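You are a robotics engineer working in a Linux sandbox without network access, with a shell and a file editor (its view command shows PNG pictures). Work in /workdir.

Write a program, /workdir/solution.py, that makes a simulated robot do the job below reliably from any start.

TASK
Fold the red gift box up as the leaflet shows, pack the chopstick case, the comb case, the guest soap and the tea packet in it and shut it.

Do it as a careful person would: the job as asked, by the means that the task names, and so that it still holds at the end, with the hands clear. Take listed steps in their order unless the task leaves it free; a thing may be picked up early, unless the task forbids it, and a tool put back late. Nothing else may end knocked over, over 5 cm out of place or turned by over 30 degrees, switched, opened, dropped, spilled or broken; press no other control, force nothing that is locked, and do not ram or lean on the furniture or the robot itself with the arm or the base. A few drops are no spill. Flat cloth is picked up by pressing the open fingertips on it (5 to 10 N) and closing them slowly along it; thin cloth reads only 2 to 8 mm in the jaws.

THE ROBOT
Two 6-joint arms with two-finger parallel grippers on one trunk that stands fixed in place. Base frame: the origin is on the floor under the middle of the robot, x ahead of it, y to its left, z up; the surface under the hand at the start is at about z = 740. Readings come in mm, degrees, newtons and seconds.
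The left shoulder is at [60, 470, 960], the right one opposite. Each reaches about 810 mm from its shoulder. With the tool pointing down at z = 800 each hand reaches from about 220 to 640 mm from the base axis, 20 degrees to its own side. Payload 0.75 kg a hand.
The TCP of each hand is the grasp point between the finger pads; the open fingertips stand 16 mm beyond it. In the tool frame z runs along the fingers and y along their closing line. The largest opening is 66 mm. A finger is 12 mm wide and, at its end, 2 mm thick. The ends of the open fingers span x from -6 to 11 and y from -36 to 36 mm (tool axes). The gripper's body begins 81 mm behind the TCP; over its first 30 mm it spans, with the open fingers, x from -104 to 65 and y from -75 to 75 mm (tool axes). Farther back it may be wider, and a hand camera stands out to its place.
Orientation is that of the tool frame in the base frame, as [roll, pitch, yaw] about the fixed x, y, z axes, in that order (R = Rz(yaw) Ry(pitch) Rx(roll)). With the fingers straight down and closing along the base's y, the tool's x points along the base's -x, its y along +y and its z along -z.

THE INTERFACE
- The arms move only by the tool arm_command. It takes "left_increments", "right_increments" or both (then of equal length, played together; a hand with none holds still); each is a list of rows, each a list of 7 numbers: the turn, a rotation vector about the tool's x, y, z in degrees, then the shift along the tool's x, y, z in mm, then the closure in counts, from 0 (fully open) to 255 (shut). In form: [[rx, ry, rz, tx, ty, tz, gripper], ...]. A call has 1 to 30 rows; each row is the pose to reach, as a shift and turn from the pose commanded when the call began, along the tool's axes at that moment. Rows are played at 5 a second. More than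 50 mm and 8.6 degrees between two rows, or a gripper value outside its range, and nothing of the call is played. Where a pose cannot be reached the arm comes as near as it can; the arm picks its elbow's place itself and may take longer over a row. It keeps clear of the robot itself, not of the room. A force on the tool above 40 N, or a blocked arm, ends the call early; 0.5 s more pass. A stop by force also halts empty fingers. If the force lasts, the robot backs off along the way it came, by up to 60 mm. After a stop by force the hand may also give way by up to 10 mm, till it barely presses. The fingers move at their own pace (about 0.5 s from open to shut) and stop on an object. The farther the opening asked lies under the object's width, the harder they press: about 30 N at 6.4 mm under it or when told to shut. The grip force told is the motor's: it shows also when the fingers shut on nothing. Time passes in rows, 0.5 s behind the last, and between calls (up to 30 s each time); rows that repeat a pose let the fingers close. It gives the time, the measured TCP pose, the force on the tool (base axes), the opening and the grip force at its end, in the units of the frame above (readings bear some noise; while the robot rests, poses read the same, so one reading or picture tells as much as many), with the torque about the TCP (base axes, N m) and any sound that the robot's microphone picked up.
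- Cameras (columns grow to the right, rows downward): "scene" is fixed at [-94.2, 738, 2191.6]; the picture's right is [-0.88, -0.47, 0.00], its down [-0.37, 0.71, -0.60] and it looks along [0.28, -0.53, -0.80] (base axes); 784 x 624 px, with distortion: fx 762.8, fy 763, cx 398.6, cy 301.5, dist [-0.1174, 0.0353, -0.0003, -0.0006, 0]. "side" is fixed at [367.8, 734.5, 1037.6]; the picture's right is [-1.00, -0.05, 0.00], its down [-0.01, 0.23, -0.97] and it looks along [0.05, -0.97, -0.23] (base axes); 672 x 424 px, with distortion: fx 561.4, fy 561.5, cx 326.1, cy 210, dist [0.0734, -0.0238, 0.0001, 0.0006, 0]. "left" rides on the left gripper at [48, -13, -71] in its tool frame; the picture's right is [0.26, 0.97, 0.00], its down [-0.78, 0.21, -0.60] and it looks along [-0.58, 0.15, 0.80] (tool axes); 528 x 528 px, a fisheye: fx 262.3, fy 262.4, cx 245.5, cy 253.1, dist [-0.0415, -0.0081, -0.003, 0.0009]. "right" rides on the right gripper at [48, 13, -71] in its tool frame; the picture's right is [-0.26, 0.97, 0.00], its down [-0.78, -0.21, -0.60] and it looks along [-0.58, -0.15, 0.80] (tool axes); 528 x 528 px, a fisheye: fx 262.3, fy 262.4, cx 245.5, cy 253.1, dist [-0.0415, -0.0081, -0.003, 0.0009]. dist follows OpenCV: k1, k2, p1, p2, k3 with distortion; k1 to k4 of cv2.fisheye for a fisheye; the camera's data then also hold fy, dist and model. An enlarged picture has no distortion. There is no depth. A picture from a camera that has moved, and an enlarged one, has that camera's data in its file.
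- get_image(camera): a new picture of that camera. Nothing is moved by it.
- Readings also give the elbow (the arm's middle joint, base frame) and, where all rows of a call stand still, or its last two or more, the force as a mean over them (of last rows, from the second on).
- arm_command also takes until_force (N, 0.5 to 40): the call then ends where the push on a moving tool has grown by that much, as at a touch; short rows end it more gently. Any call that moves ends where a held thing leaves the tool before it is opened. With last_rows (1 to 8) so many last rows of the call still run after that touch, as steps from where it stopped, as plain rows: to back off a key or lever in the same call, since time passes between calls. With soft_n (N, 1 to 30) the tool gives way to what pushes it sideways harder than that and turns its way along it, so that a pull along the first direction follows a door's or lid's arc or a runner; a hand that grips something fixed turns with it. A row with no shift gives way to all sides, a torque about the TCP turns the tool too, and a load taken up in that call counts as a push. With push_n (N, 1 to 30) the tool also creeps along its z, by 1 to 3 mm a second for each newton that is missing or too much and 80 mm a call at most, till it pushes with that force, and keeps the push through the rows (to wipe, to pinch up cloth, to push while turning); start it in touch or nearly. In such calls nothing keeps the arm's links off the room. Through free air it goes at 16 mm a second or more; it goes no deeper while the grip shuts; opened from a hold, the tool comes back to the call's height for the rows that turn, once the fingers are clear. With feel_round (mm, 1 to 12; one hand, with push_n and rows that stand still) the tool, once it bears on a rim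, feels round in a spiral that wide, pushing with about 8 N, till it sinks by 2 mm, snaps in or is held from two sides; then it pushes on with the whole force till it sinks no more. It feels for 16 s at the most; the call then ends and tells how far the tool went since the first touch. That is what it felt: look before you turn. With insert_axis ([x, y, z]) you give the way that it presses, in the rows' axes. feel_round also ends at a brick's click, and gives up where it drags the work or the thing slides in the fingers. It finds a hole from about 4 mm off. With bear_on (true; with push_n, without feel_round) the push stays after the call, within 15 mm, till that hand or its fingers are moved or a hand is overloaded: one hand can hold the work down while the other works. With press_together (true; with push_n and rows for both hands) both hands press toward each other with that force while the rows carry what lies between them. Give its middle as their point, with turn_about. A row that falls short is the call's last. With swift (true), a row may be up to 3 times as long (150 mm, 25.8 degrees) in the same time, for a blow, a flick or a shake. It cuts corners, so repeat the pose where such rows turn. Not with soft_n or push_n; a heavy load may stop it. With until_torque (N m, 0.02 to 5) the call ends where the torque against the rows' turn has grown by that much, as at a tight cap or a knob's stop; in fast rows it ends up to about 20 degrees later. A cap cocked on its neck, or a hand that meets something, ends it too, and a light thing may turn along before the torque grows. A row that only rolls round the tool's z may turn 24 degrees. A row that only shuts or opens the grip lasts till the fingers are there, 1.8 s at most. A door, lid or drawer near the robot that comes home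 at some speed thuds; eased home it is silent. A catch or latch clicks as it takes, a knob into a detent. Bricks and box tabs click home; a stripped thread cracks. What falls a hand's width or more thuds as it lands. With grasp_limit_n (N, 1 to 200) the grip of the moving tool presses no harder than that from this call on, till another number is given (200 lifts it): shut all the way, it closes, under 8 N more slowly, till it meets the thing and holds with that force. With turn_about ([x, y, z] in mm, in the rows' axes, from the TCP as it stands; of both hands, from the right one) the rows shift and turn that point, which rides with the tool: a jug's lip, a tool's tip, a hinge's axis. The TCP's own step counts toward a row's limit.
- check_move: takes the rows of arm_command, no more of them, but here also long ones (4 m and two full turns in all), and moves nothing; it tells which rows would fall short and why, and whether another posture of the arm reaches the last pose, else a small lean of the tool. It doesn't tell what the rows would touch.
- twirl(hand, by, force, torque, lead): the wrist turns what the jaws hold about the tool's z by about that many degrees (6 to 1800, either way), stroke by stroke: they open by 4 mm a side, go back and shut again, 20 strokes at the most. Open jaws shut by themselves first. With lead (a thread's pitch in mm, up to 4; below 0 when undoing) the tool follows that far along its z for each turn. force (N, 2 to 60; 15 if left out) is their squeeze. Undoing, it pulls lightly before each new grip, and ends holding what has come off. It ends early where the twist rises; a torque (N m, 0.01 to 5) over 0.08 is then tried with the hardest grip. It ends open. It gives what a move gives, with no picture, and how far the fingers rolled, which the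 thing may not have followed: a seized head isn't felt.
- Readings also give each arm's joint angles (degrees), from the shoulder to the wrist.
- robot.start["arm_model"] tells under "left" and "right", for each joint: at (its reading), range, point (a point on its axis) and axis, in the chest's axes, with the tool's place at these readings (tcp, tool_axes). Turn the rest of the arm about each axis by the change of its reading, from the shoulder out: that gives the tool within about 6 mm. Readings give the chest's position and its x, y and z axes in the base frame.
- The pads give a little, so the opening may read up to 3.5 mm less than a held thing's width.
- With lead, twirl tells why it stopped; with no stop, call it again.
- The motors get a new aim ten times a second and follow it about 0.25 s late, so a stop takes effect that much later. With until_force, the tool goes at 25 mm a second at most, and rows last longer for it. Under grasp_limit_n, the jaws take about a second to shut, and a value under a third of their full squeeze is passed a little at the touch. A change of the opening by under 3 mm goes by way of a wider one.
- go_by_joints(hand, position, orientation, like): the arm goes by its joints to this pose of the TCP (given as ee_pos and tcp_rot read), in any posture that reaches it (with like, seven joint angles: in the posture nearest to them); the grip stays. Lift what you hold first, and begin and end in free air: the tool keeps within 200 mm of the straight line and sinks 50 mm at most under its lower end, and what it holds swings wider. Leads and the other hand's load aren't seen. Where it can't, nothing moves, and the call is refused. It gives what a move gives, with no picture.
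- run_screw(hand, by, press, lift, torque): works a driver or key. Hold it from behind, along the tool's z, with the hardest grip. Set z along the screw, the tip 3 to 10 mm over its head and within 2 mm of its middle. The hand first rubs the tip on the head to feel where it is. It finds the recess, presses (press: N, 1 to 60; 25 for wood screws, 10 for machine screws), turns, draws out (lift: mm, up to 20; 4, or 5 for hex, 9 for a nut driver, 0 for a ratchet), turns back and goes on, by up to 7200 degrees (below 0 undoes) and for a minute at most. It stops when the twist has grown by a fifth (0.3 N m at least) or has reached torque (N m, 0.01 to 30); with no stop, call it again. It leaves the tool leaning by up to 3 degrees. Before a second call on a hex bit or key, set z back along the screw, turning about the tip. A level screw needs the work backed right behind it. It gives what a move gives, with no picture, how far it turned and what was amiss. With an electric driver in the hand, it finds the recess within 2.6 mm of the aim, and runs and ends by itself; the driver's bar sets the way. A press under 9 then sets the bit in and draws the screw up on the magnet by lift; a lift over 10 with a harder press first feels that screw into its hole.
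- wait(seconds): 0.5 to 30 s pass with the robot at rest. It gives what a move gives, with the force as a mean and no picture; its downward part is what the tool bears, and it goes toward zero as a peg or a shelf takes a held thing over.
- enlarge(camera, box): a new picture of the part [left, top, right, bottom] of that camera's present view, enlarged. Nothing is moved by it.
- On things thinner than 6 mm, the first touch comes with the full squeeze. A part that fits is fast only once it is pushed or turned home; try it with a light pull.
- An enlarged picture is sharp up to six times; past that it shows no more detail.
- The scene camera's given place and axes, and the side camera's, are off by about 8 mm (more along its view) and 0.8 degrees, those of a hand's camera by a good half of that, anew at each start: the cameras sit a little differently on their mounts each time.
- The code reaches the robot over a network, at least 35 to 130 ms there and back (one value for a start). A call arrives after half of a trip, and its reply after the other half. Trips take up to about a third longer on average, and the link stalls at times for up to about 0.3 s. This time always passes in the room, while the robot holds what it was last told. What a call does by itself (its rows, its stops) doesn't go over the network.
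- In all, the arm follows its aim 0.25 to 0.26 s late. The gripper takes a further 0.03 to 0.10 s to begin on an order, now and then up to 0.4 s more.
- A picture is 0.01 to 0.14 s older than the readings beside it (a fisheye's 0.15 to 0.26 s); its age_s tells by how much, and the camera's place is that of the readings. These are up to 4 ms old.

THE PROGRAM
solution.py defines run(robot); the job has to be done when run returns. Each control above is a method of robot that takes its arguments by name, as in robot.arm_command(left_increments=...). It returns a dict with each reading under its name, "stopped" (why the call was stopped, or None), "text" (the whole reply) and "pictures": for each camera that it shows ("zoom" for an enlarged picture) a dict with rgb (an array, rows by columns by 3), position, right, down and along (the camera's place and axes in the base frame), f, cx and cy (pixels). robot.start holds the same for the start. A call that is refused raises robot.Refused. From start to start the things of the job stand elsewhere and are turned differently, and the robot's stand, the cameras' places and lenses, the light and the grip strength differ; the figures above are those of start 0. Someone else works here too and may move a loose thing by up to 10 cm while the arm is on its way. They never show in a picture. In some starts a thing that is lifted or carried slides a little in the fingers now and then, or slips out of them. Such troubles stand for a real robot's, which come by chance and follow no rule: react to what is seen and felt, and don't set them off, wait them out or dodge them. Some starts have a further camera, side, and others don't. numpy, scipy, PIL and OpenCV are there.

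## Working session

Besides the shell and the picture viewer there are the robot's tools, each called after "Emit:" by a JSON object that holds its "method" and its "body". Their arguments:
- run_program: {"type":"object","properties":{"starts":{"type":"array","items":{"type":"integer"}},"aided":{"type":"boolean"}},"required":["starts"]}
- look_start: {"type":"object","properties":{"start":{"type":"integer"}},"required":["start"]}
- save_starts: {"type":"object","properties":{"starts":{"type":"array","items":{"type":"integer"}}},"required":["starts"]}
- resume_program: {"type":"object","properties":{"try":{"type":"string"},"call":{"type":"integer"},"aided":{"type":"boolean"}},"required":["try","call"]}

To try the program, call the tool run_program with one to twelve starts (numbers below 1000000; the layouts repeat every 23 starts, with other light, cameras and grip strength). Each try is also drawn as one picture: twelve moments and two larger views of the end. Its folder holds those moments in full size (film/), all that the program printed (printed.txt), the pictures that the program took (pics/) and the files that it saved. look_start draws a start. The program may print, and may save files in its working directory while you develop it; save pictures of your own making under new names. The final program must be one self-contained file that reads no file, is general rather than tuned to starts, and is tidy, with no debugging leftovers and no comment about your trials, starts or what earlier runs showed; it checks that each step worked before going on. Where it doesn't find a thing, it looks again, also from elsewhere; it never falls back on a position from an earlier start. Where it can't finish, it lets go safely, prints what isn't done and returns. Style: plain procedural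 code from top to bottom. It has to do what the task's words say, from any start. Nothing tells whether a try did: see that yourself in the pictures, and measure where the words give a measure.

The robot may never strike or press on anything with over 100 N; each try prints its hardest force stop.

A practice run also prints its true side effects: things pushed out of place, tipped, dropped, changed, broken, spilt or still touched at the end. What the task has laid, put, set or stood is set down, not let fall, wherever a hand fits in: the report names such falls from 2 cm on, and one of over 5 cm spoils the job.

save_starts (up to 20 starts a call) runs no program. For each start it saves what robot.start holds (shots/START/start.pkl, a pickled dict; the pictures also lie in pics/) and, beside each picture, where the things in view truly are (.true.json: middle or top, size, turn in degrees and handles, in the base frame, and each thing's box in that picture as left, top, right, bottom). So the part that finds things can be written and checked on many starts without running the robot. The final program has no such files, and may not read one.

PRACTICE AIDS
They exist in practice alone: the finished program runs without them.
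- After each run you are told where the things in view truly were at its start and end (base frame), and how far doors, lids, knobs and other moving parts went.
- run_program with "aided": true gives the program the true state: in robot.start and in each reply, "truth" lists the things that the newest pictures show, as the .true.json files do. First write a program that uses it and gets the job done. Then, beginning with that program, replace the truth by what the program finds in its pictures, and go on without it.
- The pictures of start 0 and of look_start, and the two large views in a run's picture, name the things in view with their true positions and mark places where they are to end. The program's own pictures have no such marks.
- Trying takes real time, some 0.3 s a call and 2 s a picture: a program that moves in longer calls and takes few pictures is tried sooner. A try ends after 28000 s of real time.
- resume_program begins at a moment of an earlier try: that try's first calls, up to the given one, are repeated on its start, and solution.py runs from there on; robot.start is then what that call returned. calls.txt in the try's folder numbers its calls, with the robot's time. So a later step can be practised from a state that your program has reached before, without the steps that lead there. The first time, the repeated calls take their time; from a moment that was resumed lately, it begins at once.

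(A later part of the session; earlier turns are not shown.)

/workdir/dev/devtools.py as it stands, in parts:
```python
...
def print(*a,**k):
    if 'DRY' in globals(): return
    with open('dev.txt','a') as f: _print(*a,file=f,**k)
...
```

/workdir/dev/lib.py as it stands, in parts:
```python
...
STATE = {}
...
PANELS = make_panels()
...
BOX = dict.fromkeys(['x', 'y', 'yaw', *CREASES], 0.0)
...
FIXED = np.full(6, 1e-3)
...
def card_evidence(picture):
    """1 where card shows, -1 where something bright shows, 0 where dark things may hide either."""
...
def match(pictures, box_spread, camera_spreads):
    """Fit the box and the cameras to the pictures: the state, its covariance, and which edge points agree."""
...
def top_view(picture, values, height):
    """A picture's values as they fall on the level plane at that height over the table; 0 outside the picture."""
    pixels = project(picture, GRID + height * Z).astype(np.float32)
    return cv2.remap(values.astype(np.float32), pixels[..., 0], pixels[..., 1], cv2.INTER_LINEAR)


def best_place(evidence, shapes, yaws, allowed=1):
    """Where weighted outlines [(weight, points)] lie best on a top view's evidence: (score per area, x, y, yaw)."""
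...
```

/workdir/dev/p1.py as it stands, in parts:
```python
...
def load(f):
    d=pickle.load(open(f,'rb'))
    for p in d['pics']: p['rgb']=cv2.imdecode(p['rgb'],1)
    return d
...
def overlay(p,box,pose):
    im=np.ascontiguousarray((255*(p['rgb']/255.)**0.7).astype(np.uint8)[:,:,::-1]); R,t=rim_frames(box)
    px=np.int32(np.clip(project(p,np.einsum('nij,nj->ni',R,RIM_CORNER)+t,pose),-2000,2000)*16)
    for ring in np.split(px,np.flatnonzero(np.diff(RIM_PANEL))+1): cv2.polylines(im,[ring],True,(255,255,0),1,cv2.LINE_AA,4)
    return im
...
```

```bash
cd /workdir; cat src/j_lid.py src/m_main.py dev/devtools.py dev/y2.py
```

```text
# ---------------------------------------------------------------- the lid

def on_lid(slope, r, v, off):
    """The point r along the lid, which rises at that slope from its hinge, off its outer face."""
    hinge = on_wall(1, BOX['back'], 57, v, 0)
    return hinge + way(-r * cosd(slope) + off * sind(slope), 0, r * sind(slope) + off * cosd(slope))


def on_tuck(slope, bend, d, v, off):
    """The point d along the tuck flap, which is bent by that much, off its outer face."""
    a = slope - bend
    return on_lid(slope, 109, v, 0) + way(-d * cosd(a) + off * sind(a), 0, d * sind(a) + off * cosd(a))


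def hold_wall(hand):
    """Pinch a finished side wall and keep it down on the table."""
    R = lean(0, 0, 180)
    travel(hand, at(-28, 98 * SIDE[hand], 90), R, counts(30))
    move(hand, [(at(-28, 98 * SIDE[hand], 30), R)], 80)
    set_grip(hand, SHUT)
    push(hand, -14 * Z)


def leave_wall(hand):
    ARM[hand]['aim'] = read_joints(hand)
    play({hand: [ARM[hand]['aim']] * 3}, {hand: counts(24)}, {hand: np.zeros(3)})
    move(hand, [(aim(hand)[0] * vec(1, 1, 0) + (TABLE + 110) * Z, None)], 80)
    move(hand, [(at(-40, 170 * SIDE[hand], 140), None)])


def bend_tuck(hand):
    """Pinch the tuck flap from the side and roll the wrist to crease it."""
    s, slope = SIDE[hand], 180 - BOX['back'] - BOX['lid']

    def pinch(bend, v=72):
        return on_tuck(slope, bend, 30, s * v, 0), rot(way(0, -1), bend + 90 - slope) @ lean(90 * s, 90, 90 * s)

    p, R = pinch(BOX['tuck'], 150)
    travel(hand, p + 40 * Z, R, counts(50))
    move(hand, [pinch(BOX['tuck'], 110), pinch(BOX['tuck'])], 80)
    set_grip(hand, SHUT)
    path = [pinch(bend) for bend in (25, 50, 75, 100, 112) if bend > BOX['tuck']]
    blend('tuck', 112)  #dev
    move(hand, path, 60)
    rep('tuck over', hand, 'tuck', 'lid', 'back')  #dev
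    blend('tuck', 52)  #dev
    move(hand, [pinch(80), pinch(52)], 60)
    blend()  #dev
    BOX['tuck'] = 52
    set_grip(hand, counts(24))
    move(hand, [pinch(52, 115), (pinch(52, 170)[0] + 40 * Z, None)])


def fold_wing(hand):
    """Push the wing far round with the shut fingertips, so that it keeps a right angle."""
    s, name = SIDE[hand], hand + ' wing'

    def pose(angle, off):
        azimuth = np.interp(angle, (0, 40, 80, 155), (74, 80, 90, 104))
        return on_panel(name, 113 + 54, s * (92.7 + 39), -off, angle), lean(s * azimuth, 62, -90 * s)

    p, R = pose(BOX[name], 16)
    travel(hand, p + way(0, 35 * s, 50), R, SHUT)
    move(hand, [(p, R)], 80)
    path = [pose(angle, 4) for angle in (10, 25, 45, 65, 85, 105, 125, 140, 150) if angle > BOX[name]]
    STATE['watch'] = name, 'lid', 'back'  #dev
    BOX[name] = 88
    follow(hand, path, 50)
    rest(10)
    follow(hand, [pose(135, 10), pose(110, 10), pose(80, 12)], 80)
    withdraw(hand, 60)
    rep('out', hand, name, 'lid', 'back')  #dev


def steer(slope, bend, d, gap):
    """The left hand astride the lid's corner: one fingertip d along the tuck flap, the other on the lid."""
    forward = np.degrees(np.arcsin((d * sind(bend) - 4 * cosd(bend) + 2.5) / gap)) - slope
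    R = rot(way(0, -1), forward) @ lean(90, np.interp(slope, (35, 85), (12, 52)), -90)
    corner = 5 * abs(R[:, 0] @ way(sind(slope - bend), 0, cosd(slope - bend)))
    return on_tuck(slope, bend, d, 8, 1.5 + corner) + gap / 2 * way(cosd(forward), 0, sind(forward)), R


def back_the_box():
    """Set the right fingertips behind the back wall, so that the box cannot slide away."""
    wrist = unit(way(0.47, -0.6, 0.66))
    across = unit(np.cross(way(1, 0), wrist))
    R = np.stack([np.cross(across, -wrist), across, -wrist], 1)
    if R[:, 0] @ way(1, 0) > 0:
        R = R @ rot(Z, 180)
    p = on_wall(1, BOX['back'], 32, -5, 6)
    travel('right', p + way(40, -130, 50), R, counts(40))
    move('right', [(p + way(18, -30, 15), R)])
    move('right', [(p, R)], 25)


def shut_lid():
    def go(slope, bend, d, gap):
        BOX.update(lid=180 - BOX['back'] - slope, tuck=bend)
        mark('steer %d' % slope)  #dev
        force = (bend > 50) * way(1.2 * cosd(slope), 0, -3.5)
        move('left', [steer(slope, bend, d, gap)], 30, counts(gap), force, True)
        rep('steer %d %d' % (slope, bend), 'left', 'lid', 'tuck', 'left wing', 'right wing', 'back', 'front')  #dev

    slope = 180 - BOX['back'] - BOX['lid']
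    p, R = steer(slope, 46, 38, 66)
    travel('left', p + way(10, 130, 30), R, OPEN)
    move('left', [(p + way(12, 30, 14), R), (p + way(8, 0, 8), R)])
    for step in ((slope, 46, 38, 66), (slope - 12, 58, 38, 66), (74, 74, 37, 62), (66, 88, 36, 58), (60, 98, 35, 54)):
        go(*step)
    back_the_box()
    rep('backed','right')  #dev
    for step in ((50, 105, 34, 50), (40, 107, 33, 50), (30, 107, 33, 50), (18, 105, 32, 50)):
        go(*step)
    dump('entered')  #dev
    for slope, forward, gap in ((13, 13, 58), (7, 2, 66), (-1, -6, 66)):
        BOX.update(lid=180 - BOX['back'] - slope, tuck=85)
        mark('press')  #dev
        R = rot(way(0, -1), forward) @ lean(90, 12, -90)
        move('left', [(on_lid(slope, 68, 8, 2) - gap / 2 * way(cosd(forward), 0, sind(forward)), R)], 20, counts(gap), -5 * Z, True)
        rep('press %d' % slope, 'left', 'lid', 'tuck', 'left wing', 'right wing', 'back', 'front')  #dev
    rest(20)
    dump('pressed')  #dev
    move('left', [(aim('left')[0] + 60 * Z, None)], 30, push=0 * Z)
    withdraw('right', 60)


# ---------------------------------------------------------------- the job

# where the box stands for the walls and the left side, for the right side, and for packing and the lid
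FIRST_PLACE, SECOND_PLACE, LAST_PLACE = vec(372, -92, 0), vec(420, 40, 0), vec(345, -25, 0)
WALLS = ('front', 'back', 'lid')


def take_bearings():
    choose_park()
    for hand in SIDE:
        jump(hand, PARK[hand], tool(0, 0, 0))
    pictures = calibrate_all()
    calibrated(pictures)  #dev
    for name in ITEMS:
        place = find_item(name, [pictures[k] for k in (0, 9, 10, 11, 20, 21, 22)])
        if place is not None:
            LYING[name] = place
    survey(pictures)
    for name in ITEMS:
        if name not in LYING:
            seek(name)


def clear_the_way():
    """Lay aside what lies on the blank or where the box and the hands will move."""
    swept = [card_points({**BOX, **dict(zip(BOX, place))})[:, :2] for place in slide_path(FIRST_PLACE)]
    busy = np.vstack([*swept, patch(350, 480, 110, 170), patch(345, 395, -355, -305), patch(450, 460, -390, -320),
                      patch(250, 260, -285, -265)])
    beside_box = np.vstack([patch(250, 350, 60, 120), patch(480, 620, 60, 170)])
    for name in reversed(ITEMS):
        if not any(distance_to(name, LYING[name], points).min() > 12 or shift(name, points)
                   for points in (np.vstack([busy, beside_box]), busy)):
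            raise Failed('the %s cannot be laid aside' % name)


def place_blank():
    for slack in (1, 1, 1, 1.4, 2):
        look('right')
        if np.all(np.abs(box_place() - FIRST_PLACE) < slack * vec(4, 7, 2.5)):
            return
        slide_box(FIRST_PLACE)
    raise Failed('the blank does not slide into place')


def raise_right_flap():
    press({'left': (0, 10, tool(90, 35, 10))}, 18)
    look('right')
    achieve('raise the right flap', 'right', lambda: lift_flap('right'), ['right top'], lambda: BOX['right top'] > 18, 4)


def crease():
    achieve('crease the front and back wall', 'right', crease_walls, (*WALLS, 'right top'),
            lambda: BOX['front'] > 13 and BOX['back'] > 20)


def raise_back():
    achieve('raise the back wall', 'right', raise_back_wall, WALLS, lambda: BOX['back'] > 72)


def raise_front():
    achieve('raise the front wall', 'right', raise_front_wall, WALLS, lambda: BOX['front'] > 72)


def fold_an_ear(hand, wall):
    name = '%s %s ear' % (hand, wall)
    achieve('fold the ' + name, hand, lambda: fold_ear(hand, wall), (*WALLS, name), lambda: BOX[name] > 70)


def fold_left_ears():
    hold_inside()
    let_go('left', height=70)
    look('left', *WALLS)
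    for wall in ('back', 'front'):
        fold_an_ear('left', wall)
        achieve('stand the %s wall upright' % wall, 'left', lambda: right_the_wall(wall), WALLS, lambda: BOX[wall] > 79)


def raise_left_flap():
    achieve('raise the left flap', 'left', lambda: lift_flap('left'), ['left top'], lambda: BOX['left top'] > 18, 4)


def lock_left_side():
    bend_knee('left')
    roll_side('left')


def fold_right_ears():
    let_go('right', height=70)
    look('right', 'back', 'lid')
    carry_box('left', SECOND_PLACE)
    look('right', 'back', 'lid')
    for wall in ('back', 'front'):
        fold_an_ear('right', wall)


def lock_right_side():
    bend_knee('right')
    roll_side('right')


def bring_near():
    leave_wall('left')
    look('left', 'back', 'lid')
    carry_box('right', LAST_PLACE)
    leave_wall('right')
    look('right', 'back', 'lid')


def pack_things():
    for name in ITEMS:
        if not transfer(name, lambda: packing_plan(name, (14, 8))):
            shift(name, np.vstack([patch(250, 620, -170, 120), patch(440, 620, 120, 170)]))
            if not transfer(name, lambda: packing_plan(name, (14, 8, 2))):
                raise Failed('there is no way to pack the ' + name)
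        del LYING[name]
        for hand in SIDE:
            if np.linalg.norm(aim(hand)[0] - vantage_pose(hand)[0]) > 30:
                look(hand, 'back', 'lid')


def fold_tuck():
    hold_wall('right')
    look('left', 'back', 'lid')
    achieve('bend the tuck flap', 'left', lambda: bend_tuck('left'), ('back', 'lid', 'tuck'), lambda: BOX['tuck'] > 38)


def fold_a_wing(hand):
    name = hand + ' wing'
    achieve('fold the ' + name, hand, lambda: fold_wing(hand), ('back', 'lid', name), lambda: BOX[name] > 76)


def fold_left_wing():
    fold_a_wing('left')


def fold_right_wing():
    hold_wall('left')
    leave_wall('right')
    look('right', 'back', 'lid')
    fold_a_wing('right')


def close_box():
    leave_wall('left')
    look('left', 'back', 'lid')
    shut_lid()
    look('right', 'back', 'lid')
    rest(20)
    look('left', 'back', 'lid')
    if BOX['back'] + BOX['lid'] < 174:
        raise Failed('the lid does not stay shut')


JOB = (take_bearings, clear_the_way, place_blank, raise_right_flap, crease, raise_back, raise_front, fold_left_ears,
       raise_left_flap, lock_left_side, fold_right_ears, lock_right_side, bring_near, pack_things, fold_tuck,
       fold_left_wing, fold_right_wing, close_box)


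# ---- dev only
import pickle, json, os, time
np.set_printoptions(precision=1, suppress=True, linewidth=200)
OVERRIDE=True
def short(n): return n.replace('left ','L').replace('right ','R').replace(' ','')
class Counting:
    def __init__(s, robot): s.r=robot; s.n=0; s.start=robot.start; s.Refused=robot.Refused; s.truth={}; s.log=[]; s.eat(robot.start)
    def eat(s, r):
        for t in r.get('truth') or []:
            o=s.truth.get(t['name'])
            if o and 'centre' in t and 'now' not in t:
                d=np.linalg.norm(np.subtract(o['centre'],t['centre']))
                if t['name']!='red gift box' and d>4 and not STATE.get('carrying'): print('  MOVED',s.n,t['name'],o['centre'],o.get('yaw'),'->',t['centre'],t.get('yaw'))
                if t['name']=='red gift box' and (d>5 or abs(t['yaw']-o['yaw'])>2 or t['tilt']>2) and not STATE.get('mark','').startswith(('crease ','place_blank')): print('  BOXMOVED',s.n,STATE.get('mark'),o['centre'],o['yaw']+90,'->',t['centre'],t['yaw']+90,t['tilt'])
            s.truth[t['name'].replace('red gift box ','').replace(' wall','').replace('lid wing','wing').replace(' flap','')]=dict(t,n=s.n)
    def __getattr__(s, k):
        f=getattr(s.r,k)
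        def g(**kw):
            s.n+=1; r=f(**kw); s.eat(r)
            if 'left_force' in r:
                old=STATE['reply']; STATE['reply']=r
                with open('log.pkl','ab') as fh: pickle.dump((s.n,k,{h:dict(sent=ARM[h]['sent'],aim=ARM[h]['aim'],heading=ARM[h]['heading'],q=read_joints(h),F=r[h+'_force'],T=r[h+'_ft_torque'],gap=r[h+'_finger_gap']) for h in SIDE}),fh)
                STATE['reply']=old
            if r.get('stopped'): print('STOPPED', s.n, r['stopped'])
            for l in r['text'].split('\n'):
                if 'sound' in l or 'heard' in l or 'click' in l or 'short' in l: print('  TEXT', s.n, l)
            return r
        return g
def tbox():
    b=STATE['robot'].truth.get('red gift box'); return vec(*b['centre'][:2],b['yaw']+90) if b else np.full(3,np.nan)
def truth(label='', names=None):
    R=STATE['robot']; T=R.truth; b=T.get('red gift box')
    s=' '.join('%s=%.0f%s'%(short(n),t['now'],'' if t['n']>=R.n-1 else '?') for n,t in sorted(T.items()) if 'now' in t and (abs(t['now'])>1.5))
    print('[%d %.0fs] %s |'%(R.n,STATE['reply']['clock'],label), b and (b['centre'],b['yaw']+90,b['tilt']), s)
def checkpoint(name):
    R=STATE['robot']
    pickle.dump(dict(ARM=ARM,BOX=BOX,LYING=LYING,PARK=PARK,STATE={k:v for k,v in STATE.items() if k not in ('robot','reply')},n=R.n,truth=R.truth,start={'pictures':R.start['pictures']}),open('cp_%s.pkl'%name,'wb')); print('CHECKPOINT',name,R.n)
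def restore(robot,path):
    d=pickle.load(open(path,'rb')); R=Counting(robot); begin(R); R.n=d['n']; R.truth=d['truth']; R.start=d['start']; r=STATE['reply']
    [ARM[h].update(d['ARM'][h]) for h in SIDE]; BOX.update(d['BOX']); LYING.update(d['LYING']); PARK.update(d['PARK']); STATE.update(d['STATE']); STATE['robot']=R
    STATE['reply']=r if 'left_force' in r else R.wait(seconds=0.5)
def ang(name): return STATE['robot'].truth.get(name,{}).get('now')
def blend(name=None,to=None): STATE['blend']=name and (name,BOX.get(name,0),to)
def dry_clicks():
    if 'DRY' in globals(): STATE['clicks']=2
def packed(pics):
    out=[]
    for p in pics:
        p={a:b for a,b in p.items() if a not in ('red','green','evidence','colours')}; p['rgb']=cv2.imencode('.png',p['rgb'],[cv2.IMWRITE_PNG_COMPRESSION,1])[1]; out.append(p)
    return out
def save(kind,pics,**k):
    R=STATE['robot']
    pickle.dump(dict(mark=STATE.get('phase'),pics=packed(pics),BOX=dict(BOX),LYING=dict(LYING),truth=R.truth,n=R.n,frame=STATE.get('frame'),q={h:read_joints(h) for h in SIDE},ARM={h:{k:ARM[h].get(k) for k in ('offset','shift','mount','grip')} for h in SIDE},**k),open('%s_%04d.pkl'%(kind,R.n),'wb'))
def dump(label,hand=None):
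    if 'DRY' in globals(): return
    save('dump',[zoom(at(30,0,50),270)]+([take(hand)] if hand else [take('scene'),take('left'),take('right')]),label=label); truth(label)
def calibrated(pictures):
    STATE['frame']=box_place()-tbox(); print('frame',STATE['frame'],'views',[len(ARM[h]['views']) for h in SIDE],'park',PARK['left'])
    for h in SIDE: print('  ',h,ARM[h]['offset'],ARM[h]['shift'])
    pickle.dump({h:ARM[h]['blind'] for h in SIDE},open('blind.pkl','wb')); save('survey',pictures)
def looked(pictures,loose,before,x,agreed):
    R=STATE['robot']; T=R.truth; b=dict(zip(BOX,x)); save('dump',pictures,label='look',loose=loose,before=before,x=x)
    fresh=lambda n: n in T and T[n]['n']>=R.n-3
    print('[%d %.0fs] look %s n%d/%d'%(R.n,STATE['reply']['clock'],pictures[-1]['camera'],agreed.sum(),len(agreed)),x[:3],'err',x[:3]-tbox()-STATE['frame'],' '.join('%s %.0f/%s'%(short(n),b[n],'%.0f'%T[n]['now'] if fresh(n) else '?') for n in BOX if n in loose or (fresh(n) and abs(T[n]['now']-b[n])>6)))
    for n in loose:
        if OVERRIDE and fresh(n) and abs(T[n]['now']-BOX[n])>6 and 'top' not in n: print('  OVERRIDE',n); BOX[n]=T[n]['now']
def found_item(name,pictures,score,ratio,place):
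    t=STATE['robot'].truth.get(name); e=place-vec(*t['centre'][:2],t['yaw'])-STATE['frame'] if t else np.zeros(3); e[2]=(e[2]+90)%180-90; e[:2]=e[:2]@rot(Z,place[2])[:2,:2]
    print('  [%d] find %s %d pics %.2f %.2f'%(STATE['robot'].n,name,len(pictures),score,ratio),place,'err',e)
    if len(pictures)<4: save('item',pictures,name=name,place=place)
def travelled(hand,p,least,rows):
    if least>=5: (_print if 'DRY' in globals() else print)('  TRAVEL',STATE['robot'].n,STATE.get('mark'),hand,in_box(p),'lack %.0f'%least,rows and len(rows))
_print=print
def print(*a,**k):
    if 'DRY' in globals(): return
    with open('dev.txt','a') as f: _print(*a,file=f,**k)
def mark(name): STATE['mark']=name
def boot(robot):
    if RESUME: restore(robot,RESUME)
    else: begin(Counting(robot))
def rep(l,hand,*names):
    T=STATE['robot'].truth; b=T.get('red gift box',dict(centre=0,yaw=0,tilt=0)); r=STATE['reply']
    print('  [%d] %s'%(STATE['robot'].n,l),in_box(tip(hand)[0]),'F',rot(Z,-BOX['yaw'])@r[hand+'_force'],' '.join('%s=%s%s'%(short(n),ang(n),'' if T.get(n,{}).get('n',0)>=STATE['robot'].n else '?') for n in names),b['centre'],b['yaw']+90,b['tilt'],'gap',r[hand+'_finger_gap'])
def repf(l,hand): rep(l,hand,*[hand+' '+n for n in ('outer','top','inner')])
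def phase(name):
    """checkpoint; True if the phase is to be run"""
    global SKIP
    if SKIP and name!=SKIP: return False
    if not SKIP and 'DRY' not in globals() and name!='take_bearings': checkpoint(name)
    SKIP=None; mark(name); STATE['phase']=name; return True
def run(robot):
    import traceback
    boot(robot)
    try:
        for step in JOB:
            if phase(step.__name__): step()
        _print('DONE', round(STATE['reply']['clock']),'cpu',round(time.process_time()))
    except Exception as e:
        if 'DRY' in globals(): raise
        print(traceback.format_exc()); _print('FAILED in', STATE['phase'], STATE['robot'].n, repr(e)[:200])
        dump('failed')
```

```bash
cd /workdir; cat runs/061_start79/dev.txt | tail -20; ls runs/061_start79 runs/061_start79/pics; cat lg.sh; cat dev/p1.py dev/vd.py; for r in runs/061_*; do echo $r; grep ' find ' $r/dev.txt | awk '{print}' | cut -c1-110 | head -14; done
```

```text
    if phase(step.__name__): step()
                             ~~~~^^
  File "solution.py", line 1641, in take_bearings
    pictures = calibrate_all()
  File "solution.py", line 832, in calibrate_all
    find_blank()
    ~~~~~~~~~~^^
  File "solution.py", line 750, in find_blank
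    raise Failed('the flat box is not to be seen')
<run_path>.Failed: the flat box is not to be seen

  MOVED 5 knurled post [415.0, 345.0, 780.0] 90.0 -> [325.0, 345.0, 780.0] 90.0
  MOVED 5 knurled post [325.0, 345.0, 780.0] 90.0 -> [415.0, 345.0, 780.0] 90.0
  MOVED 6 knurled post [415.0, 345.0, 780.0] 90.0 -> [325.0, 345.0, 780.0] 90.0
  MOVED 6 knurled post [325.0, 345.0, 780.0] 90.0 -> [415.0, 345.0, 780.0] 90.0
  MOVED 7 knurled post [415.0, 345.0, 780.0] 90.0 -> [325.0, 345.0, 780.0] 90.0
  MOVED 7 knurled post [325.0, 345.0, 780.0] 90.0 -> [415.0, 345.0, 780.0] 90.0
  MOVED 8 knurled post [415.0, 345.0, 780.0] 90.0 -> [325.0, 345.0, 780.0] 90.0
  MOVED 8 knurled post [325.0, 345.0, 780.0] 90.0 -> [415.0, 345.0, 780.0] 90.0
[8 4s] failed | ([369.0, -85.0, 741.0], 22.0, 0) 
runs/061_start79:
calls.txt
dev.txt
dump_0008.pkl
film
film.png
log.pkl
pics
printed.txt
solution.py

runs/061_start79/pics:
000_left.json
000_left.png
000_right.json
000_right.png
000_scene.json
000_scene.png
000_side.json
000_side.png
003_scene.json
003_scene.png
004_zoom.json
004_zoom.png
005_zoom.json
005_zoom.png
006_scene.json
006_scene.png
007_left.json
007_left.png
008_right.json
008_right.png
#!/bin/bash
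# lg.sh run from to [pattern]
grep -v -E "MOVED|^ *File|^ *[~^]" runs/$1/dev.txt | awk -v a=$2 -v b=$3 '{ if (match($0,/\[[0-9]+/)) { n=substr($0,RSTART+1,RLENGTH-1)+0; if ($0 ~ /^ *(hands.*)?\[[0-9]+/) cur=n } if (cur>=a && cur<=b) print }' | sed -E 's/\.0,/,/g; s/, 74[01]\.0\]/]/; s/ +/ /g; s/\[ /[/g; s/ [A-Za-z]+=[-0-9.]+\?//g' | grep -E "${4:-.}" | cut -c1-170
import sys,glob,pickle,time,cv2,numpy as np
sys.path.insert(0,'/workdir/dev'); import lib; from lib import *
np.set_printoptions(precision=1,suppress=True,linewidth=200)
def load(f):
    d=pickle.load(open(f,'rb'))
    for p in d['pics']: p['rgb']=cv2.imdecode(p['rgb'],1)
    return d
def tbox(d):
    b=d['truth']['red gift box']; return dict(x=b['centre'][0],y=b['centre'][1],yaw=b['yaw']+90)
def overlay(p,box,pose):
    im=np.ascontiguousarray((255*(p['rgb']/255.)**0.7).astype(np.uint8)[:,:,::-1]); R,t=rim_frames(box)
    px=np.int32(np.clip(project(p,np.einsum('nij,nj->ni',R,RIM_CORNER)+t,pose),-2000,2000)*16)
    for ring in np.split(px,np.flatnonzero(np.diff(RIM_PANEL))+1): cv2.polylines(im,[ring],True,(255,255,0),1,cv2.LINE_AA,4)
    return im
if __name__=='__main__':
  rng=np.random.default_rng(0)
  for r in sys.argv[1:]:
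    fs=sorted(glob.glob('/workdir/runs/%s/dump_*.pkl'%r)); d=load(fs[0]); BOX.update(dict.fromkeys(BOX,0.),**tbox(d))
    z=d['pics'][0]; t0=time.process_time()
    x,C,n=match([z],{},[vec(10,10,10,.8,.8,.8)]); err=x[len(BOX):]; print(r,'scene',err,np.sqrt(np.diag(C))[len(BOX):],n,'%.2fs'%(time.process_time()-t0))
    for f in fs[1:]:
        d=load(f)
        if d['label']!='look': continue
        z=d['pics'][0]; z['pose']=corrected(z['pose'],err); T=tbox(d)
        BOX.update({k:v for k,v in d['BOX'].items() if k in BOX}); BOX.update(x=T['x']+rng.normal()*5,y=T['y']+rng.normal()*5,yaw=T['yaw']+rng.normal()*2)
        sp=dict.fromkeys(CREASES,3); sp.update(x=8,y=8,yaw=3.5,front=8,back=8); t0=time.process_time()
        x,C,n=match([z],sp,[np.full(6,1e-3)]); b=dict(zip(BOX,x)); sd=dict(zip(BOX,np.sqrt(np.diag(C))))
        print('  %d %-16s n%3d'%(d['n'],d['mark'],n),vec(*[b[k]-T[k] for k in T]),' '.join('%s %.0f/%.0f'%(k.replace('left ','L').replace('right ','R'),b[k],d['truth'][k]['now']) for k in CREASES if k in d['truth'] and d['truth'][k]['n']>=d['n']-1 and abs(b[k]-d['truth'][k]['now'])>2.5),'%.2fs'%(time.process_time()-t0))
"""vd.py run:call:index ... -> pics/v.png"""
import cv2,numpy as np,pickle,glob,sys
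ims=[]; H=int(sys.argv[1])
for a in sys.argv[2:]:
    r,n,i=a.split(':'); fs=sorted(glob.glob('/workdir/runs/*%s/dump_*.pkl'%r)); fs=[f for f in fs if f.split('/')[3]==fs[-1].split('/')[3]]
    f=min(fs,key=lambda f:abs(int(f[-8:-4])-int(n))); d=pickle.load(open(f,'rb'))
    im=cv2.imdecode(d['pics'][int(i)]['rgb'],1)[:,:,::-1]; im=cv2.resize((255*(im/255.)**0.7).astype(np.uint8),(int(H*im.shape[1]/im.shape[0]),H),interpolation=cv2.INTER_AREA)
    cv2.putText(im,'%s %s'%(r,f[-8:-4]),(5,20),0,.6,(0,255,255),2); ims.append(im)
rows=[[]]
for im in ims:
    if sum(i.shape[1] for i in rows[-1])+im.shape[1]>1700: rows.append([])
    rows[-1].append(im)
rows=[np.hstack(r) for r in rows]; W=max(r.shape[1] for r in rows)
cv2.imwrite('/workdir/pics/v.png',np.vstack([np.pad(r,((0,0),(0,W-r.shape[1]),(0,0))) for r in rows]))
runs/061_start69
  [91] find guest soap 7 pics 0.72 0.93 [524.  73.  24.] err [ 2.4 -2.1 -0.2]
  [91] find tea packet 7 pics 0.71 0.98 [ 554. -477.    4.] err [5.1 0.7 0.8]
  [91] find comb case 7 pics 0.72 0.95 [ 442. -463.  164.] err [-4.8 -1.4 -1.2]
  [91] find chopstick case 7 pics 0.51 0.65 [321.5 181.  137. ] err [-3.2 -0.3 -0.2]
  [94] find chopstick case 1 pics 0.63 0.93 [322.5 182.  137. ] err [-3.2 -1.7 -0.2]
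  [103] find chopstick case 2 pics 0.43 0.59 [373. 155. 136.] err [-4.2  0.  -1.2]
  [106] find chopstick case 1 pics 0.59 0.83 [374.  155.5 137. ] err [-4.6 -0.9 -0.2]
  [118] find guest soap 1 pics 0.73 0.94 [524.   72.5  24.5] err [ 2.1 -2.6  0.3]
  [462] find guest soap 1 pics 0.72 0.94 [366.  228.5 149.5] err [-3.3 -0.3  0.3]
  [480] find tea packet 1 pics 0.48 0.86 [ 555.  -477.     3.5] err [6.1 0.7 0.3]
  [484] find tea packet 2 pics 0.72 0.99 [ 554.  -476.     5.5] err [5.2 1.6 2.3]
  [487] find tea packet 1 pics 0.49 0.87 [ 555.  -477.     2.5] err [ 6.   0.8 -0.7]
  [491] find tea packet 2 pics 0.70 0.99 [ 555.  -477.     4.5] err [6.1 0.6 1.3]
  [494] find tea packet 1 pics 0.50 0.88 [ 555. -477.    4.] err [6.1 0.6 0.8]
runs/061_start70
  [91] find guest soap 7 pics 0.78 0.96 [345.  292.   -4.5] err [2.8 0.  0.5]
  [91] find tea packet 7 pics 0.76 0.98 [ 563. -362.   -3.] err [ 2.8 -0.   1. ]
  [91] find comb case 7 pics 0.76 0.92 [ 576. -461.  106.] err [-1.6 -1.4  2. ]
  [91] find chopstick case 7 pics 0.67 0.71 [406. 178. 160.] err [ 0.1  0.3 -0. ]
  [95] find chopstick case 1 pics 0.53 0.67 [410.5 178.  160.5] err [-4.1 -1.2  0.5]
  [430] find guest soap 1 pics 0.70 0.97 [344.5 291.5  -5.5] err [ 2.3 -0.5 -0.5]
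  [442] find guest soap 1 pics 0.72 0.98 [267.5 268.   90.5] err [-0.2 -2.3 -0.5]
  [459] find tea packet 1 pics 0.69 1.00 [ 563. -361.   -4.] err [ 2.7  1.  -0. ]
  [477] find comb case 1 pics 0.56 0.96 [ 577.5 -464.5  104. ] err [-5.4 -2.1 -0. ]
  [481] find comb case 2 pics 0.71 0.95 [ 576.  -460.   103.5] err [-0.6 -1.7 -0.5]
  [484] find comb case 1 pics 0.56 0.97 [ 577.  -463.   104.5] err [-3.8 -1.9  0.5]
  [502] find chopstick case 1 pics 0.52 0.88 [265.5 175.   31. ] err [-3.3 -4.1  1. ]
runs/061_start71
  [91] find guest soap 7 pics 0.74 0.93 [504.  118.   75.5] err [1.2 2.4 0.9]
  [91] find tea packet 7 pics 0.75 0.99 [ 421.  -431.   148.5] err [-4.7 -3.8 -0.1]
  [91] find comb case 7 pics 0.70 0.95 [ 309. -521.  115.] err [-4.1 -5.8 -1.6]
  [91] find chopstick case 7 pics 0.55 0.79 [323.  202.5  54. ] err [-0.8  3.2 -0.6]
  [95] find guest soap 1 pics 0.71 0.96 [505. 120.  75.] err [3.4 2.  0.4]
runs/061_start72
  [89] find guest soap 7 pics 0.79 0.91 [519.5 155.   91. ] err [-1.8 -3.5 -1.8]
  [89] find tea packet 7 pics 0.70 0.96 [ 580.5 -402.5   21. ] err [-3.2 -4.4 -0.8]
  [89] find comb case 7 pics 0.70 0.93 [ 416.  -421.5   12.5] err [-1.6 -3.  -1.3]
  [89] find chopstick case 7 pics 0.53 0.70 [341.  247.5 128. ] err [-5.1 -1.2 -0.8]
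  [92] find comb case 1 pics 0.61 0.97 [ 413.5 -421.5   13. ] err [-4.1 -2.4 -0.8]
  [101] find comb case 2 pics 0.63 0.93 [ 390. -478.   24.] err [-2.9 -1.8 -0.8]
  [104] find comb case 1 pics 0.61 0.97 [ 388.  -478.5   25.5] err [-5.  -1.3  0.7]
  [116] find guest soap 1 pics 0.71 0.89 [518.  156.   92.5] err [-0.9 -2.  -0.3]
  [463] find guest soap 1 pics 0.66 0.96 [270.  163.5   0. ] err [ 1.1 -4.3  0.2]
  [480] find tea packet 1 pics 0.57 0.94 [ 581.5 -403.5   20. ] err [-2.5 -5.8 -1.8]
  [500] find comb case 1 pics 0.68 0.97 [ 372. -480.    1.] err [-4.  -1.7  1.2]
  [518] find chopstick case 1 pics 0.62 0.81 [335.5 256.  128. ] err [ 5.  -2.1 -0.8]
runs/061_start73
  [89] find guest soap 7 pics 0.66 0.89 [614.5  79.5  40. ] err [ 0.4 -4.4  1.1]
  [89] find tea packet 7 pics 0.76 0.97 [ 476.  -407.5   12.5] err [ 2.1 -2.6  0.6]
  [89] find comb case 7 pics 0.75 0.96 [ 298. -532.   36.] err [ 0.1 -0.8  0.1]
  [89] find chopstick case 7 pics 0.69 0.89 [262.5 215.   92.5] err [-0.7 -2.1  0.6]
  [92] find tea packet 1 pics 0.70 0.99 [ 475.  -407.5   13.5] err [ 1.1 -2.4  1.6]
runs/061_start74
  [89] find guest soap 7 pics 0.79 0.95 [412. 283.  30.] err [ 5.4 -3.6 -1.1]
  [89] find tea packet 7 pics 0.72 0.98 [ 445.  -380.5   25. ] err [ 4.5 -1.   0.9]
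  [89] find comb case 7 pics 0.75 0.96 [ 297.5 -410.   104.5] err [ 0.  -2.1 -0.6]
  [89] find chopstick case 7 pics 0.65 0.77 [403.  192.   22.5] err [ 6.2 -2.  -0.6]
  [93] find chopstick case 1 pics 0.43 0.59 [402.  192.   22.5] err [ 5.3 -1.6 -0.6]
  [106] find tea packet 1 pics 0.66 1.00 [ 444.5 -381.    23.5] err [ 3.9 -1.1 -0.6]
  [115] find tea packet 2 pics 0.69 0.99 [ 419.5 -461.    34. ] err [ 2.2 -2.1 -1.1]
  [118] find tea packet 1 pics 0.68 1.00 [ 419.  -461.    34.5] err [ 1.8 -1.8 -0.6]
  [452] find guest soap 1 pics 0.74 0.97 [412.5 284.   31. ] err [ 6.3 -3.1 -0.1]
  [469] find tea packet 1 pics 0.71 1.00 [ 369.5 -464.5   -0.5] err [ 3.   0.1 -0.6]
  [487] find comb case 1 pics 0.56 0.97 [ 299. -411.  105.] err [-1.3 -3.3 -0.1]
  [504] find chopstick case 1 pics 0.53 0.90 [267.  192.5   1.5] err [ 1.4 -2.   1.4]
runs/061_start75
  [90] find guest soap 7 pics 0.75 0.94 [547.   91.5  83.5] err [-4.8 -5.7 -0.3]
  [90] find tea packet 7 pics 0.75 0.97 [ 550.  -358.    -0.5] err [ 0.1 -4.  -0.3]
  [90] find comb case 7 pics 0.80 0.93 [ 460. -520.  110.] err [-2.5  1.9  0.2]
  [90] find chopstick case 7 pics 0.65 0.67 [382. 203.  61.] err [ 1.1 -4.   0.2]
  [93] find chopstick case 1 pics 0.71 0.97 [385.  201.5  60. ] err [ 1.4 -7.4 -0.8]
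  [105] find guest soap 1 pics 0.74 0.97 [546.   92.5  84. ] err [-4.  -4.5  0.2]
  [440] find guest soap 1 pics 0.66 0.98 [289.5 271.5  90.5] err [-1.5 -6.6  0.7]
  [457] find tea packet 1 pics 0.69 0.99 [ 549. -356.   -1.] err [ 0.2 -4.   0.2]
  [475] find comb case 1 pics 0.45 0.91 [ 460.  -522.5  109. ] err [-4.9  2.6 -0.8]
  [479] find comb case 2 pics 0.74 0.95 [ 459. -520.  110.] err [-2.1  2.8  0.2]
  [482] find comb case 1 pics 0.49 0.92 [ 460. -522.  109.] err [-4.4  2.5 -0.8]
  [486] find comb case 2 pics 0.74 0.95 [ 459. -520.  110.] err [-2.1  2.8  0.2]
  [489] find comb case 1 pics 0.49 0.92 [ 460.  -521.5  109. ] err [-3.9  2.3 -0.8]
  [493] find comb case 2 pics 0.75 0.96 [ 459.  -520.   109.5] err [-2.2  2.8 -0.3]
runs/061_start76
  [89] find guest soap 7 pics 0.69 0.93 [517.  134.5 133.5] err [-2.7  0.3  1.3]
  [89] find tea packet 7 pics 0.73 0.94 [ 457. -382.   81.] err [ 0.6 -1.6  0.8]
  [89] find comb case 7 pics 0.69 0.97 [ 279. -400.  114.] err [-0.9 -0.3 -0.2]
  [89] find chopstick case 7 pics 0.66 0.83 [395. 225. 173.] err [-2.7  0.3  0.8]
  [92] find tea packet 1 pics 0.67 1.00 [ 456. -383.   80.] err [-0.5 -0.8 -0.2]
  [104] find guest soap 1 pics 0.71 0.96 [517.  137.5 133.5] err [-0.5 -1.8  1.3]
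  [448] find guest soap 1 pics 0.71 0.97 [270.5 181.5   0.5] err [ 2.2 -0.2  1.3]
  [465] find tea packet 1 pics 0.70 1.00 [ 370.  -405.5    0. ] err [ 0.7  0.8 -0.2]
  [483] find comb case 1 pics 0.61 0.97 [ 280.  -398.5  115. ] err [ 0.1 -1.9  0.8]
  [503] find chopstick case 1 pics 0.58 0.80 [394.5 226.5 173. ] err [-2.  -1.1  0.8]
runs/061_start77
  [89] find guest soap 7 pics 0.80 0.90 [453.  141.  111.5] err [-1.9 -1.7 -1.4]
  [89] find tea packet 7 pics 0.74 0.98 [ 683. -347.   14.] err [5.6 0.6 0.1]
  [89] find comb case 7 pics 0.82 0.92 [ 362.  -392.    77.5] err [ 0.8 -4.2 -0.4]
  [89] find chopstick case 7 pics 0.57 0.69 [601.5  91.5 146. ] err [-3.5 -1.6  0.1]
  [92] find chopstick case 1 pics 0.42 0.65 [600.   94.  145.5] err [-0.8 -2.9 -0.4]
  [104] find comb case 1 pics 0.41 0.80 [ 360.5 -393.5   76. ] err [-0.9 -3.1 -1.9]
  [108] find comb case 2 pics 0.76 0.93 [ 361.  -392.5   76. ] err [ 0.2 -3.3 -1.9]
  [111] find comb case 1 pics 0.42 0.82 [ 361.  -394.    76.5] err [-1.3 -3.7 -1.4]
  [115] find comb case 2 pics 0.77 0.94 [ 361. -393.   76.] err [-0.3 -3.5 -1.9]
  [118] find comb case 1 pics 0.44 0.83 [ 361. -394.   76.] err [-1.2 -3.7 -1.9]
  [122] find comb case 2 pics 0.76 0.96 [ 362. -392.   76.] err [ 1.  -4.2 -1.9]
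  [125] find comb case 1 pics 0.42 0.82 [ 361.  -393.5   76.5] err [-0.8 -3.6 -1.4]
  [129] find comb case 2 pics 0.76 0.94 [ 362.  -391.5   75.5] err [ 1.5 -4.1 -2.4]
  [132] find comb case 1 pics 0.43 0.83 [ 361.  -393.5   76.5] err [-0.8 -3.6 -1.4]
runs/061_start78
  [89] find guest soap 7 pics 0.77 0.91 [539. 111.  91.] err [ 0.9 -1.4  3.1]
  [89] find tea packet 7 pics 0.74 0.99 [ 557. -370.   98.] err [ 0.1 -5.5  0.1]
  [89] find comb case 7 pics 0.71 0.96 [ 314. -505.   36.] err [ 4.9 -2.5  0.1]
  [89] find chopstick case 7 pics 0.38 0.66 [320.5 219.  135. ] err [0.7 0.8 0.1]
  [92] find chopstick case 1 pics 0.59 0.87 [320.  219.  135.5] err [1.  1.2 0.6]
  [104] find guest soap 1 pics 0.69 0.95 [539.  112.   89.5] err [ 1.9 -1.4  1.6]
runs/061_start79
runs/061_start80
  [89] find guest soap 7 pics 0.77 0.91 [550. 139. 101.] err [-1.1 -3.1  1.1]
  [89] find tea packet 7 pics 0.72 0.96 [ 565.  -329.   173.5] err [-0.4  1.5  1.6]
  [89] find comb case 7 pics 0.79 0.95 [ 323. -495.  102.] err [-0.3  0.9  0.1]
  [89] find chopstick case 7 pics 0.65 0.74 [389.  210.  117.5] err [-2.8 -2.2 -0.4]
  [93] find chopstick case 1 pics 0.57 0.74 [385.  222.  117.5] err [ 9.7 -4.2 -0.4]
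  [96] find chopstick case 1 pics 0.51 0.68 [383.  225.  117.5] err [13.2 -3.8 -0.4]
  [108] find guest soap 1 pics 0.78 0.94 [549. 140. 101.] err [ 0.1 -2.3  1.1]
  [455] find guest soap 1 pics 0.72 0.95 [389. 209.   0.] err [ 2.2 -0.5  0.1]
  [474] find tea packet 1 pics 0.65 0.98 [ 566.5 -331.5  170.5] err [-2.4  3.7 -1.4]
  [491] find comb case 1 pics 0.67 0.97 [ 323.5 -494.5  102. ] err [0.1 0.3 0.1]
  [510] find chopstick case 1 pics 0.47 0.86 [252.5 225.5   0.5] err [ 2.7 -1.  -0.4]
  [513] find chopstick case 1 pics 0.46 0.93 [220. 225.   3.] err [-29.8   0.1   2.1]
  [516] find chopstick case 1 pics 0.31 0.59 [250.  226.5   0.5] err [ 0.2 -0.  -0.4]
  [521] find chopstick case 2 pics 0.41 0.94 [ 269. -251.   96.] err [-476.9   30.8  -84.9]
```

```bash
cd /workdir; grep -n -E "find|plan|took|down|DONE" runs/061_start80/dev.txt | tail -22 | cut -c1-150; python3 - <<'E'
import cv2,numpy as np
a=cv2.imread('runs/061_start79/pics/003_scene.png'); b=cv2.imread('runs/061_start79/pics/004_zoom.png'); print(a.shape,b.shape)
b=cv2.resize(b,(int(b.shape[1]*624/b.shape[0]),624))
cv2.imwrite('pics/v.png',np.hstack([a,b]))
E
```

```text
261:  plan tea packet [ 565.  -329.   173.5] (('right', (0, 0, 0)), array([341.8, -76.3, 749.4]))
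270:  [474] find tea packet 1 pics 0.65 0.98 [ 566.5 -331.5  170.5] err [-2.4  3.7 -1.4]
277:  [477] took [ 199.7 -310.9    2.7] F [-0.7 -0.1  4.3]  [357.0, -21.0, 741.0] 1.0 0 gap 40.4
278:  [481] down [-11.5 -51.    9.3] F [ 0.6  1.2 11.3]  [357.0, -21.0, 741.0] 1.0 0 gap 40.4
290:  plan comb case [ 323. -495.  102.] (('right', (180, 0, 0)), array([341. , -24.6, 746.5]))
297:  [491] find comb case 1 pics 0.67 0.97 [ 323.5 -494.5  102. ] err [0.1 0.3 0.1]
304:  [494] took [ -34.9 -481.7    3.3] F [2.2 0.3 7.1]  [356.0, -22.0, 741.0] 1.0 0 gap 34.8
305:  [500] down [-9.7 -0.3  6.9] F [-1.6 -4.4  9.5]  [357.0, -21.0, 741.0] 1.0 0 gap 34.8
319:  plan chopstick case [270. 225.  -0.] (('left', (0, 0, 0)), array([338.2, -30.3, 764.5]))
326:  [510] find chopstick case 1 pics 0.47 0.86 [252.5 225.5   0.5] err [ 2.7 -1.  -0.4]
327:  plan chopstick case [252.5 225.5   0.5] (('left', (180, 0, 0)), array([338.2, -30.3, 764.5]))
334:  [513] find chopstick case 1 pics 0.46 0.93 [220. 225.   3.] err [-29.8   0.1   2.1]
335:  plan chopstick case [220. 225.   3.] (('left', (180, 0, -8)), array([338.2, -30.3, 764.5]))
342:  [516] find chopstick case 1 pics 0.31 0.59 [250.  226.5   0.5] err [ 0.2 -0.  -0.4]
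346:  [521] find chopstick case 2 pics 0.41 0.94 [ 269. -251.   96.] err [-476.9   30.8  -84.9]
347:  plan chopstick case [ 269. -251.   96.] (('right', (180, 0, -8)), array([338.2, -30.3, 764.5]))
348:  [524] find chopstick case 1 pics 0.20 0.00 [ 389. -311.  170.] err [-230.5  505.2  -10.9]
349:  [528] find chopstick case 2 pics 0.41 0.98 [239.5 227.   -1. ] err [-10.3   0.3  -1.9]
350:  plan chopstick case [239.5 227.   -1. ] (('left', (180, 0, 0)), array([338.2, -30.3, 764.5]))
356:  [531] find chopstick case 1 pics 0.39 0.70 [239.  227.    0.5] err [-10.8   0.6  -0.4]
363:  [534] took [-112.2  259.9    1.4] F [ 1.4 -1.7 10.5]  [357.0, -27.0, 741.0] 1.0 0 gap 25.2
365:  [539] down [-14.1  -0.7  21.5] F [ 1.4 -2.6  6.2]  [357.0, -27.0, 741.0] 1.0 0 gap 25.2
(624, 784, 3) (630, 784, 3)
```

View /workdir/pics/v.png

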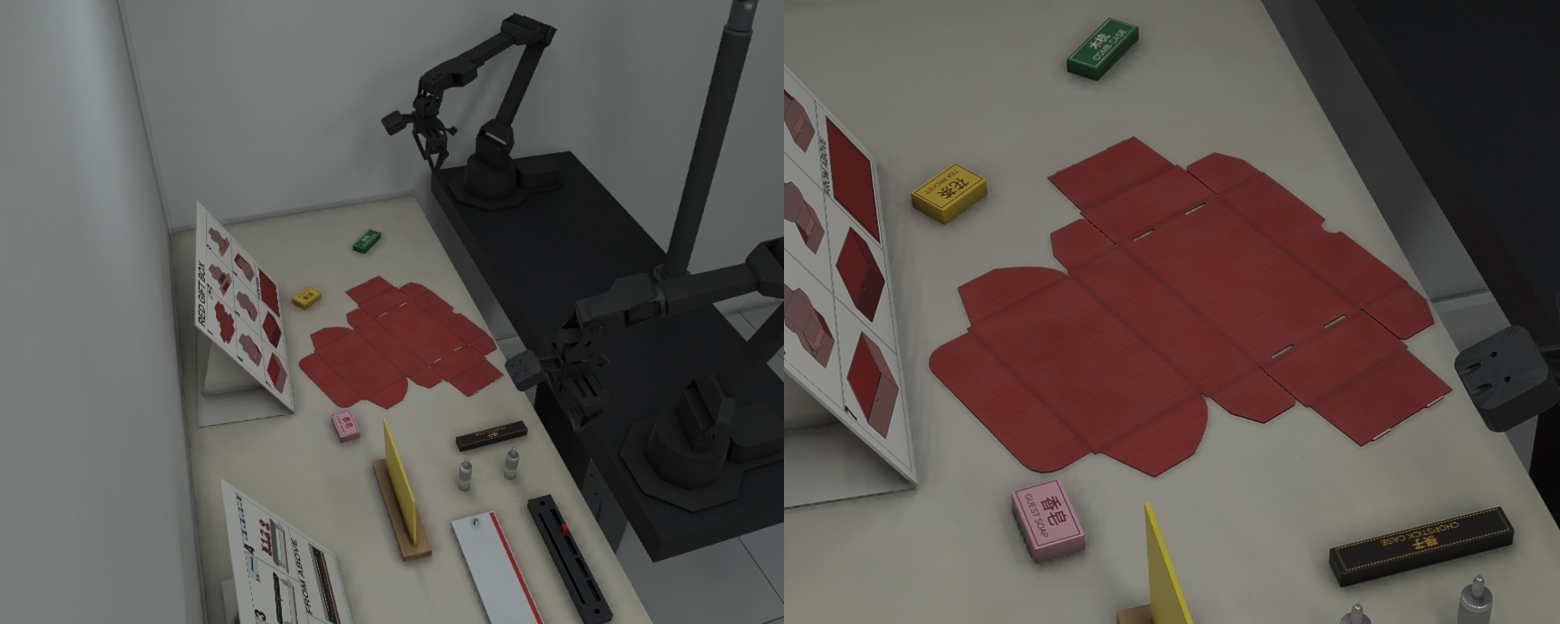

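```bash
cd /workdir; cat > dev/q1.py <<'E'
import sys,json; sys.path.insert(0,'/workdir/dev'); from p1 import *
def pic(f):
    j=json.load(open(f+'.json')); j['rgb']=cv2.imread(f+'.png')[:,:,::-1].copy(); return j
STATE['scene error']=np.zeros(6)
r=sys.argv[1]
print(json.load(open(r+'/pics/003_scene.json')))
d=load(r+'/dump_0008.pkl'); z,s=d['pics'][:2]
print({k:v for k,v in s.items() if k!='rgb'})
place = best_place(top_view(s, card_evidence(s), 0), [(1, p[3]) for p in PANELS.values()], range(-180, 180, 8)); print(place)
BOX.update(zip(BOX, place[1:]))
x, _, agreed = match([z], dict(x=8, y=8, yaw=4), [FIXED]); print(x[:3],agreed.sum(),len(agreed))
cv2.imwrite('pics/v.png',overlay(z,dict(zip(BOX,x)),z['pose']))
E
python3 dev/q1.py runs/061_start79
```

```text
{'position': [770.1, 1132.5, 1890.2], 'right': [-0.9594, 0.282, 0.0], 'down': [0.1768, 0.6012, -0.7793], 'along': [-0.2198, -0.7476, -0.6267], 'f': 762.8, 'cx': 398.6, 'cy': 301.5, 'fy': 763.0, 'dist': [-0.1174, 0.0353, -0.0003, -0.0006, 0], 'model': 'radial', 'age_s': 0.025}
{'position': array([ 770.1, 1132.5, 1890.2]), 'right': array([-1. ,  0.3,  0. ]), 'down': array([ 0.2,  0.6, -0.8]), 'along': array([-0.2, -0.7, -0.6]), 'f': 762.8, 'cx': 398.6, 'cy': 301.5, 'fy': 763.0, 'dist': array([-0.1,  0. , -0. , -0. ,  0. ]), 'model': 'radial', 'age_s': 0.03, 'camera': 'scene', 'pose': (array([[-1. ,  0.2, -0.2],
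       [ 0.3,  0.6, -0.7],
       [-0. , -0.8, -0.6]]), array([ 770.1, 1132.5, 1890.2]))}
(np.float32(0.96570516), np.float64(353.0), np.float64(-119.0), 20)
[ 351.5 -114.9   21.6] 82 132
```

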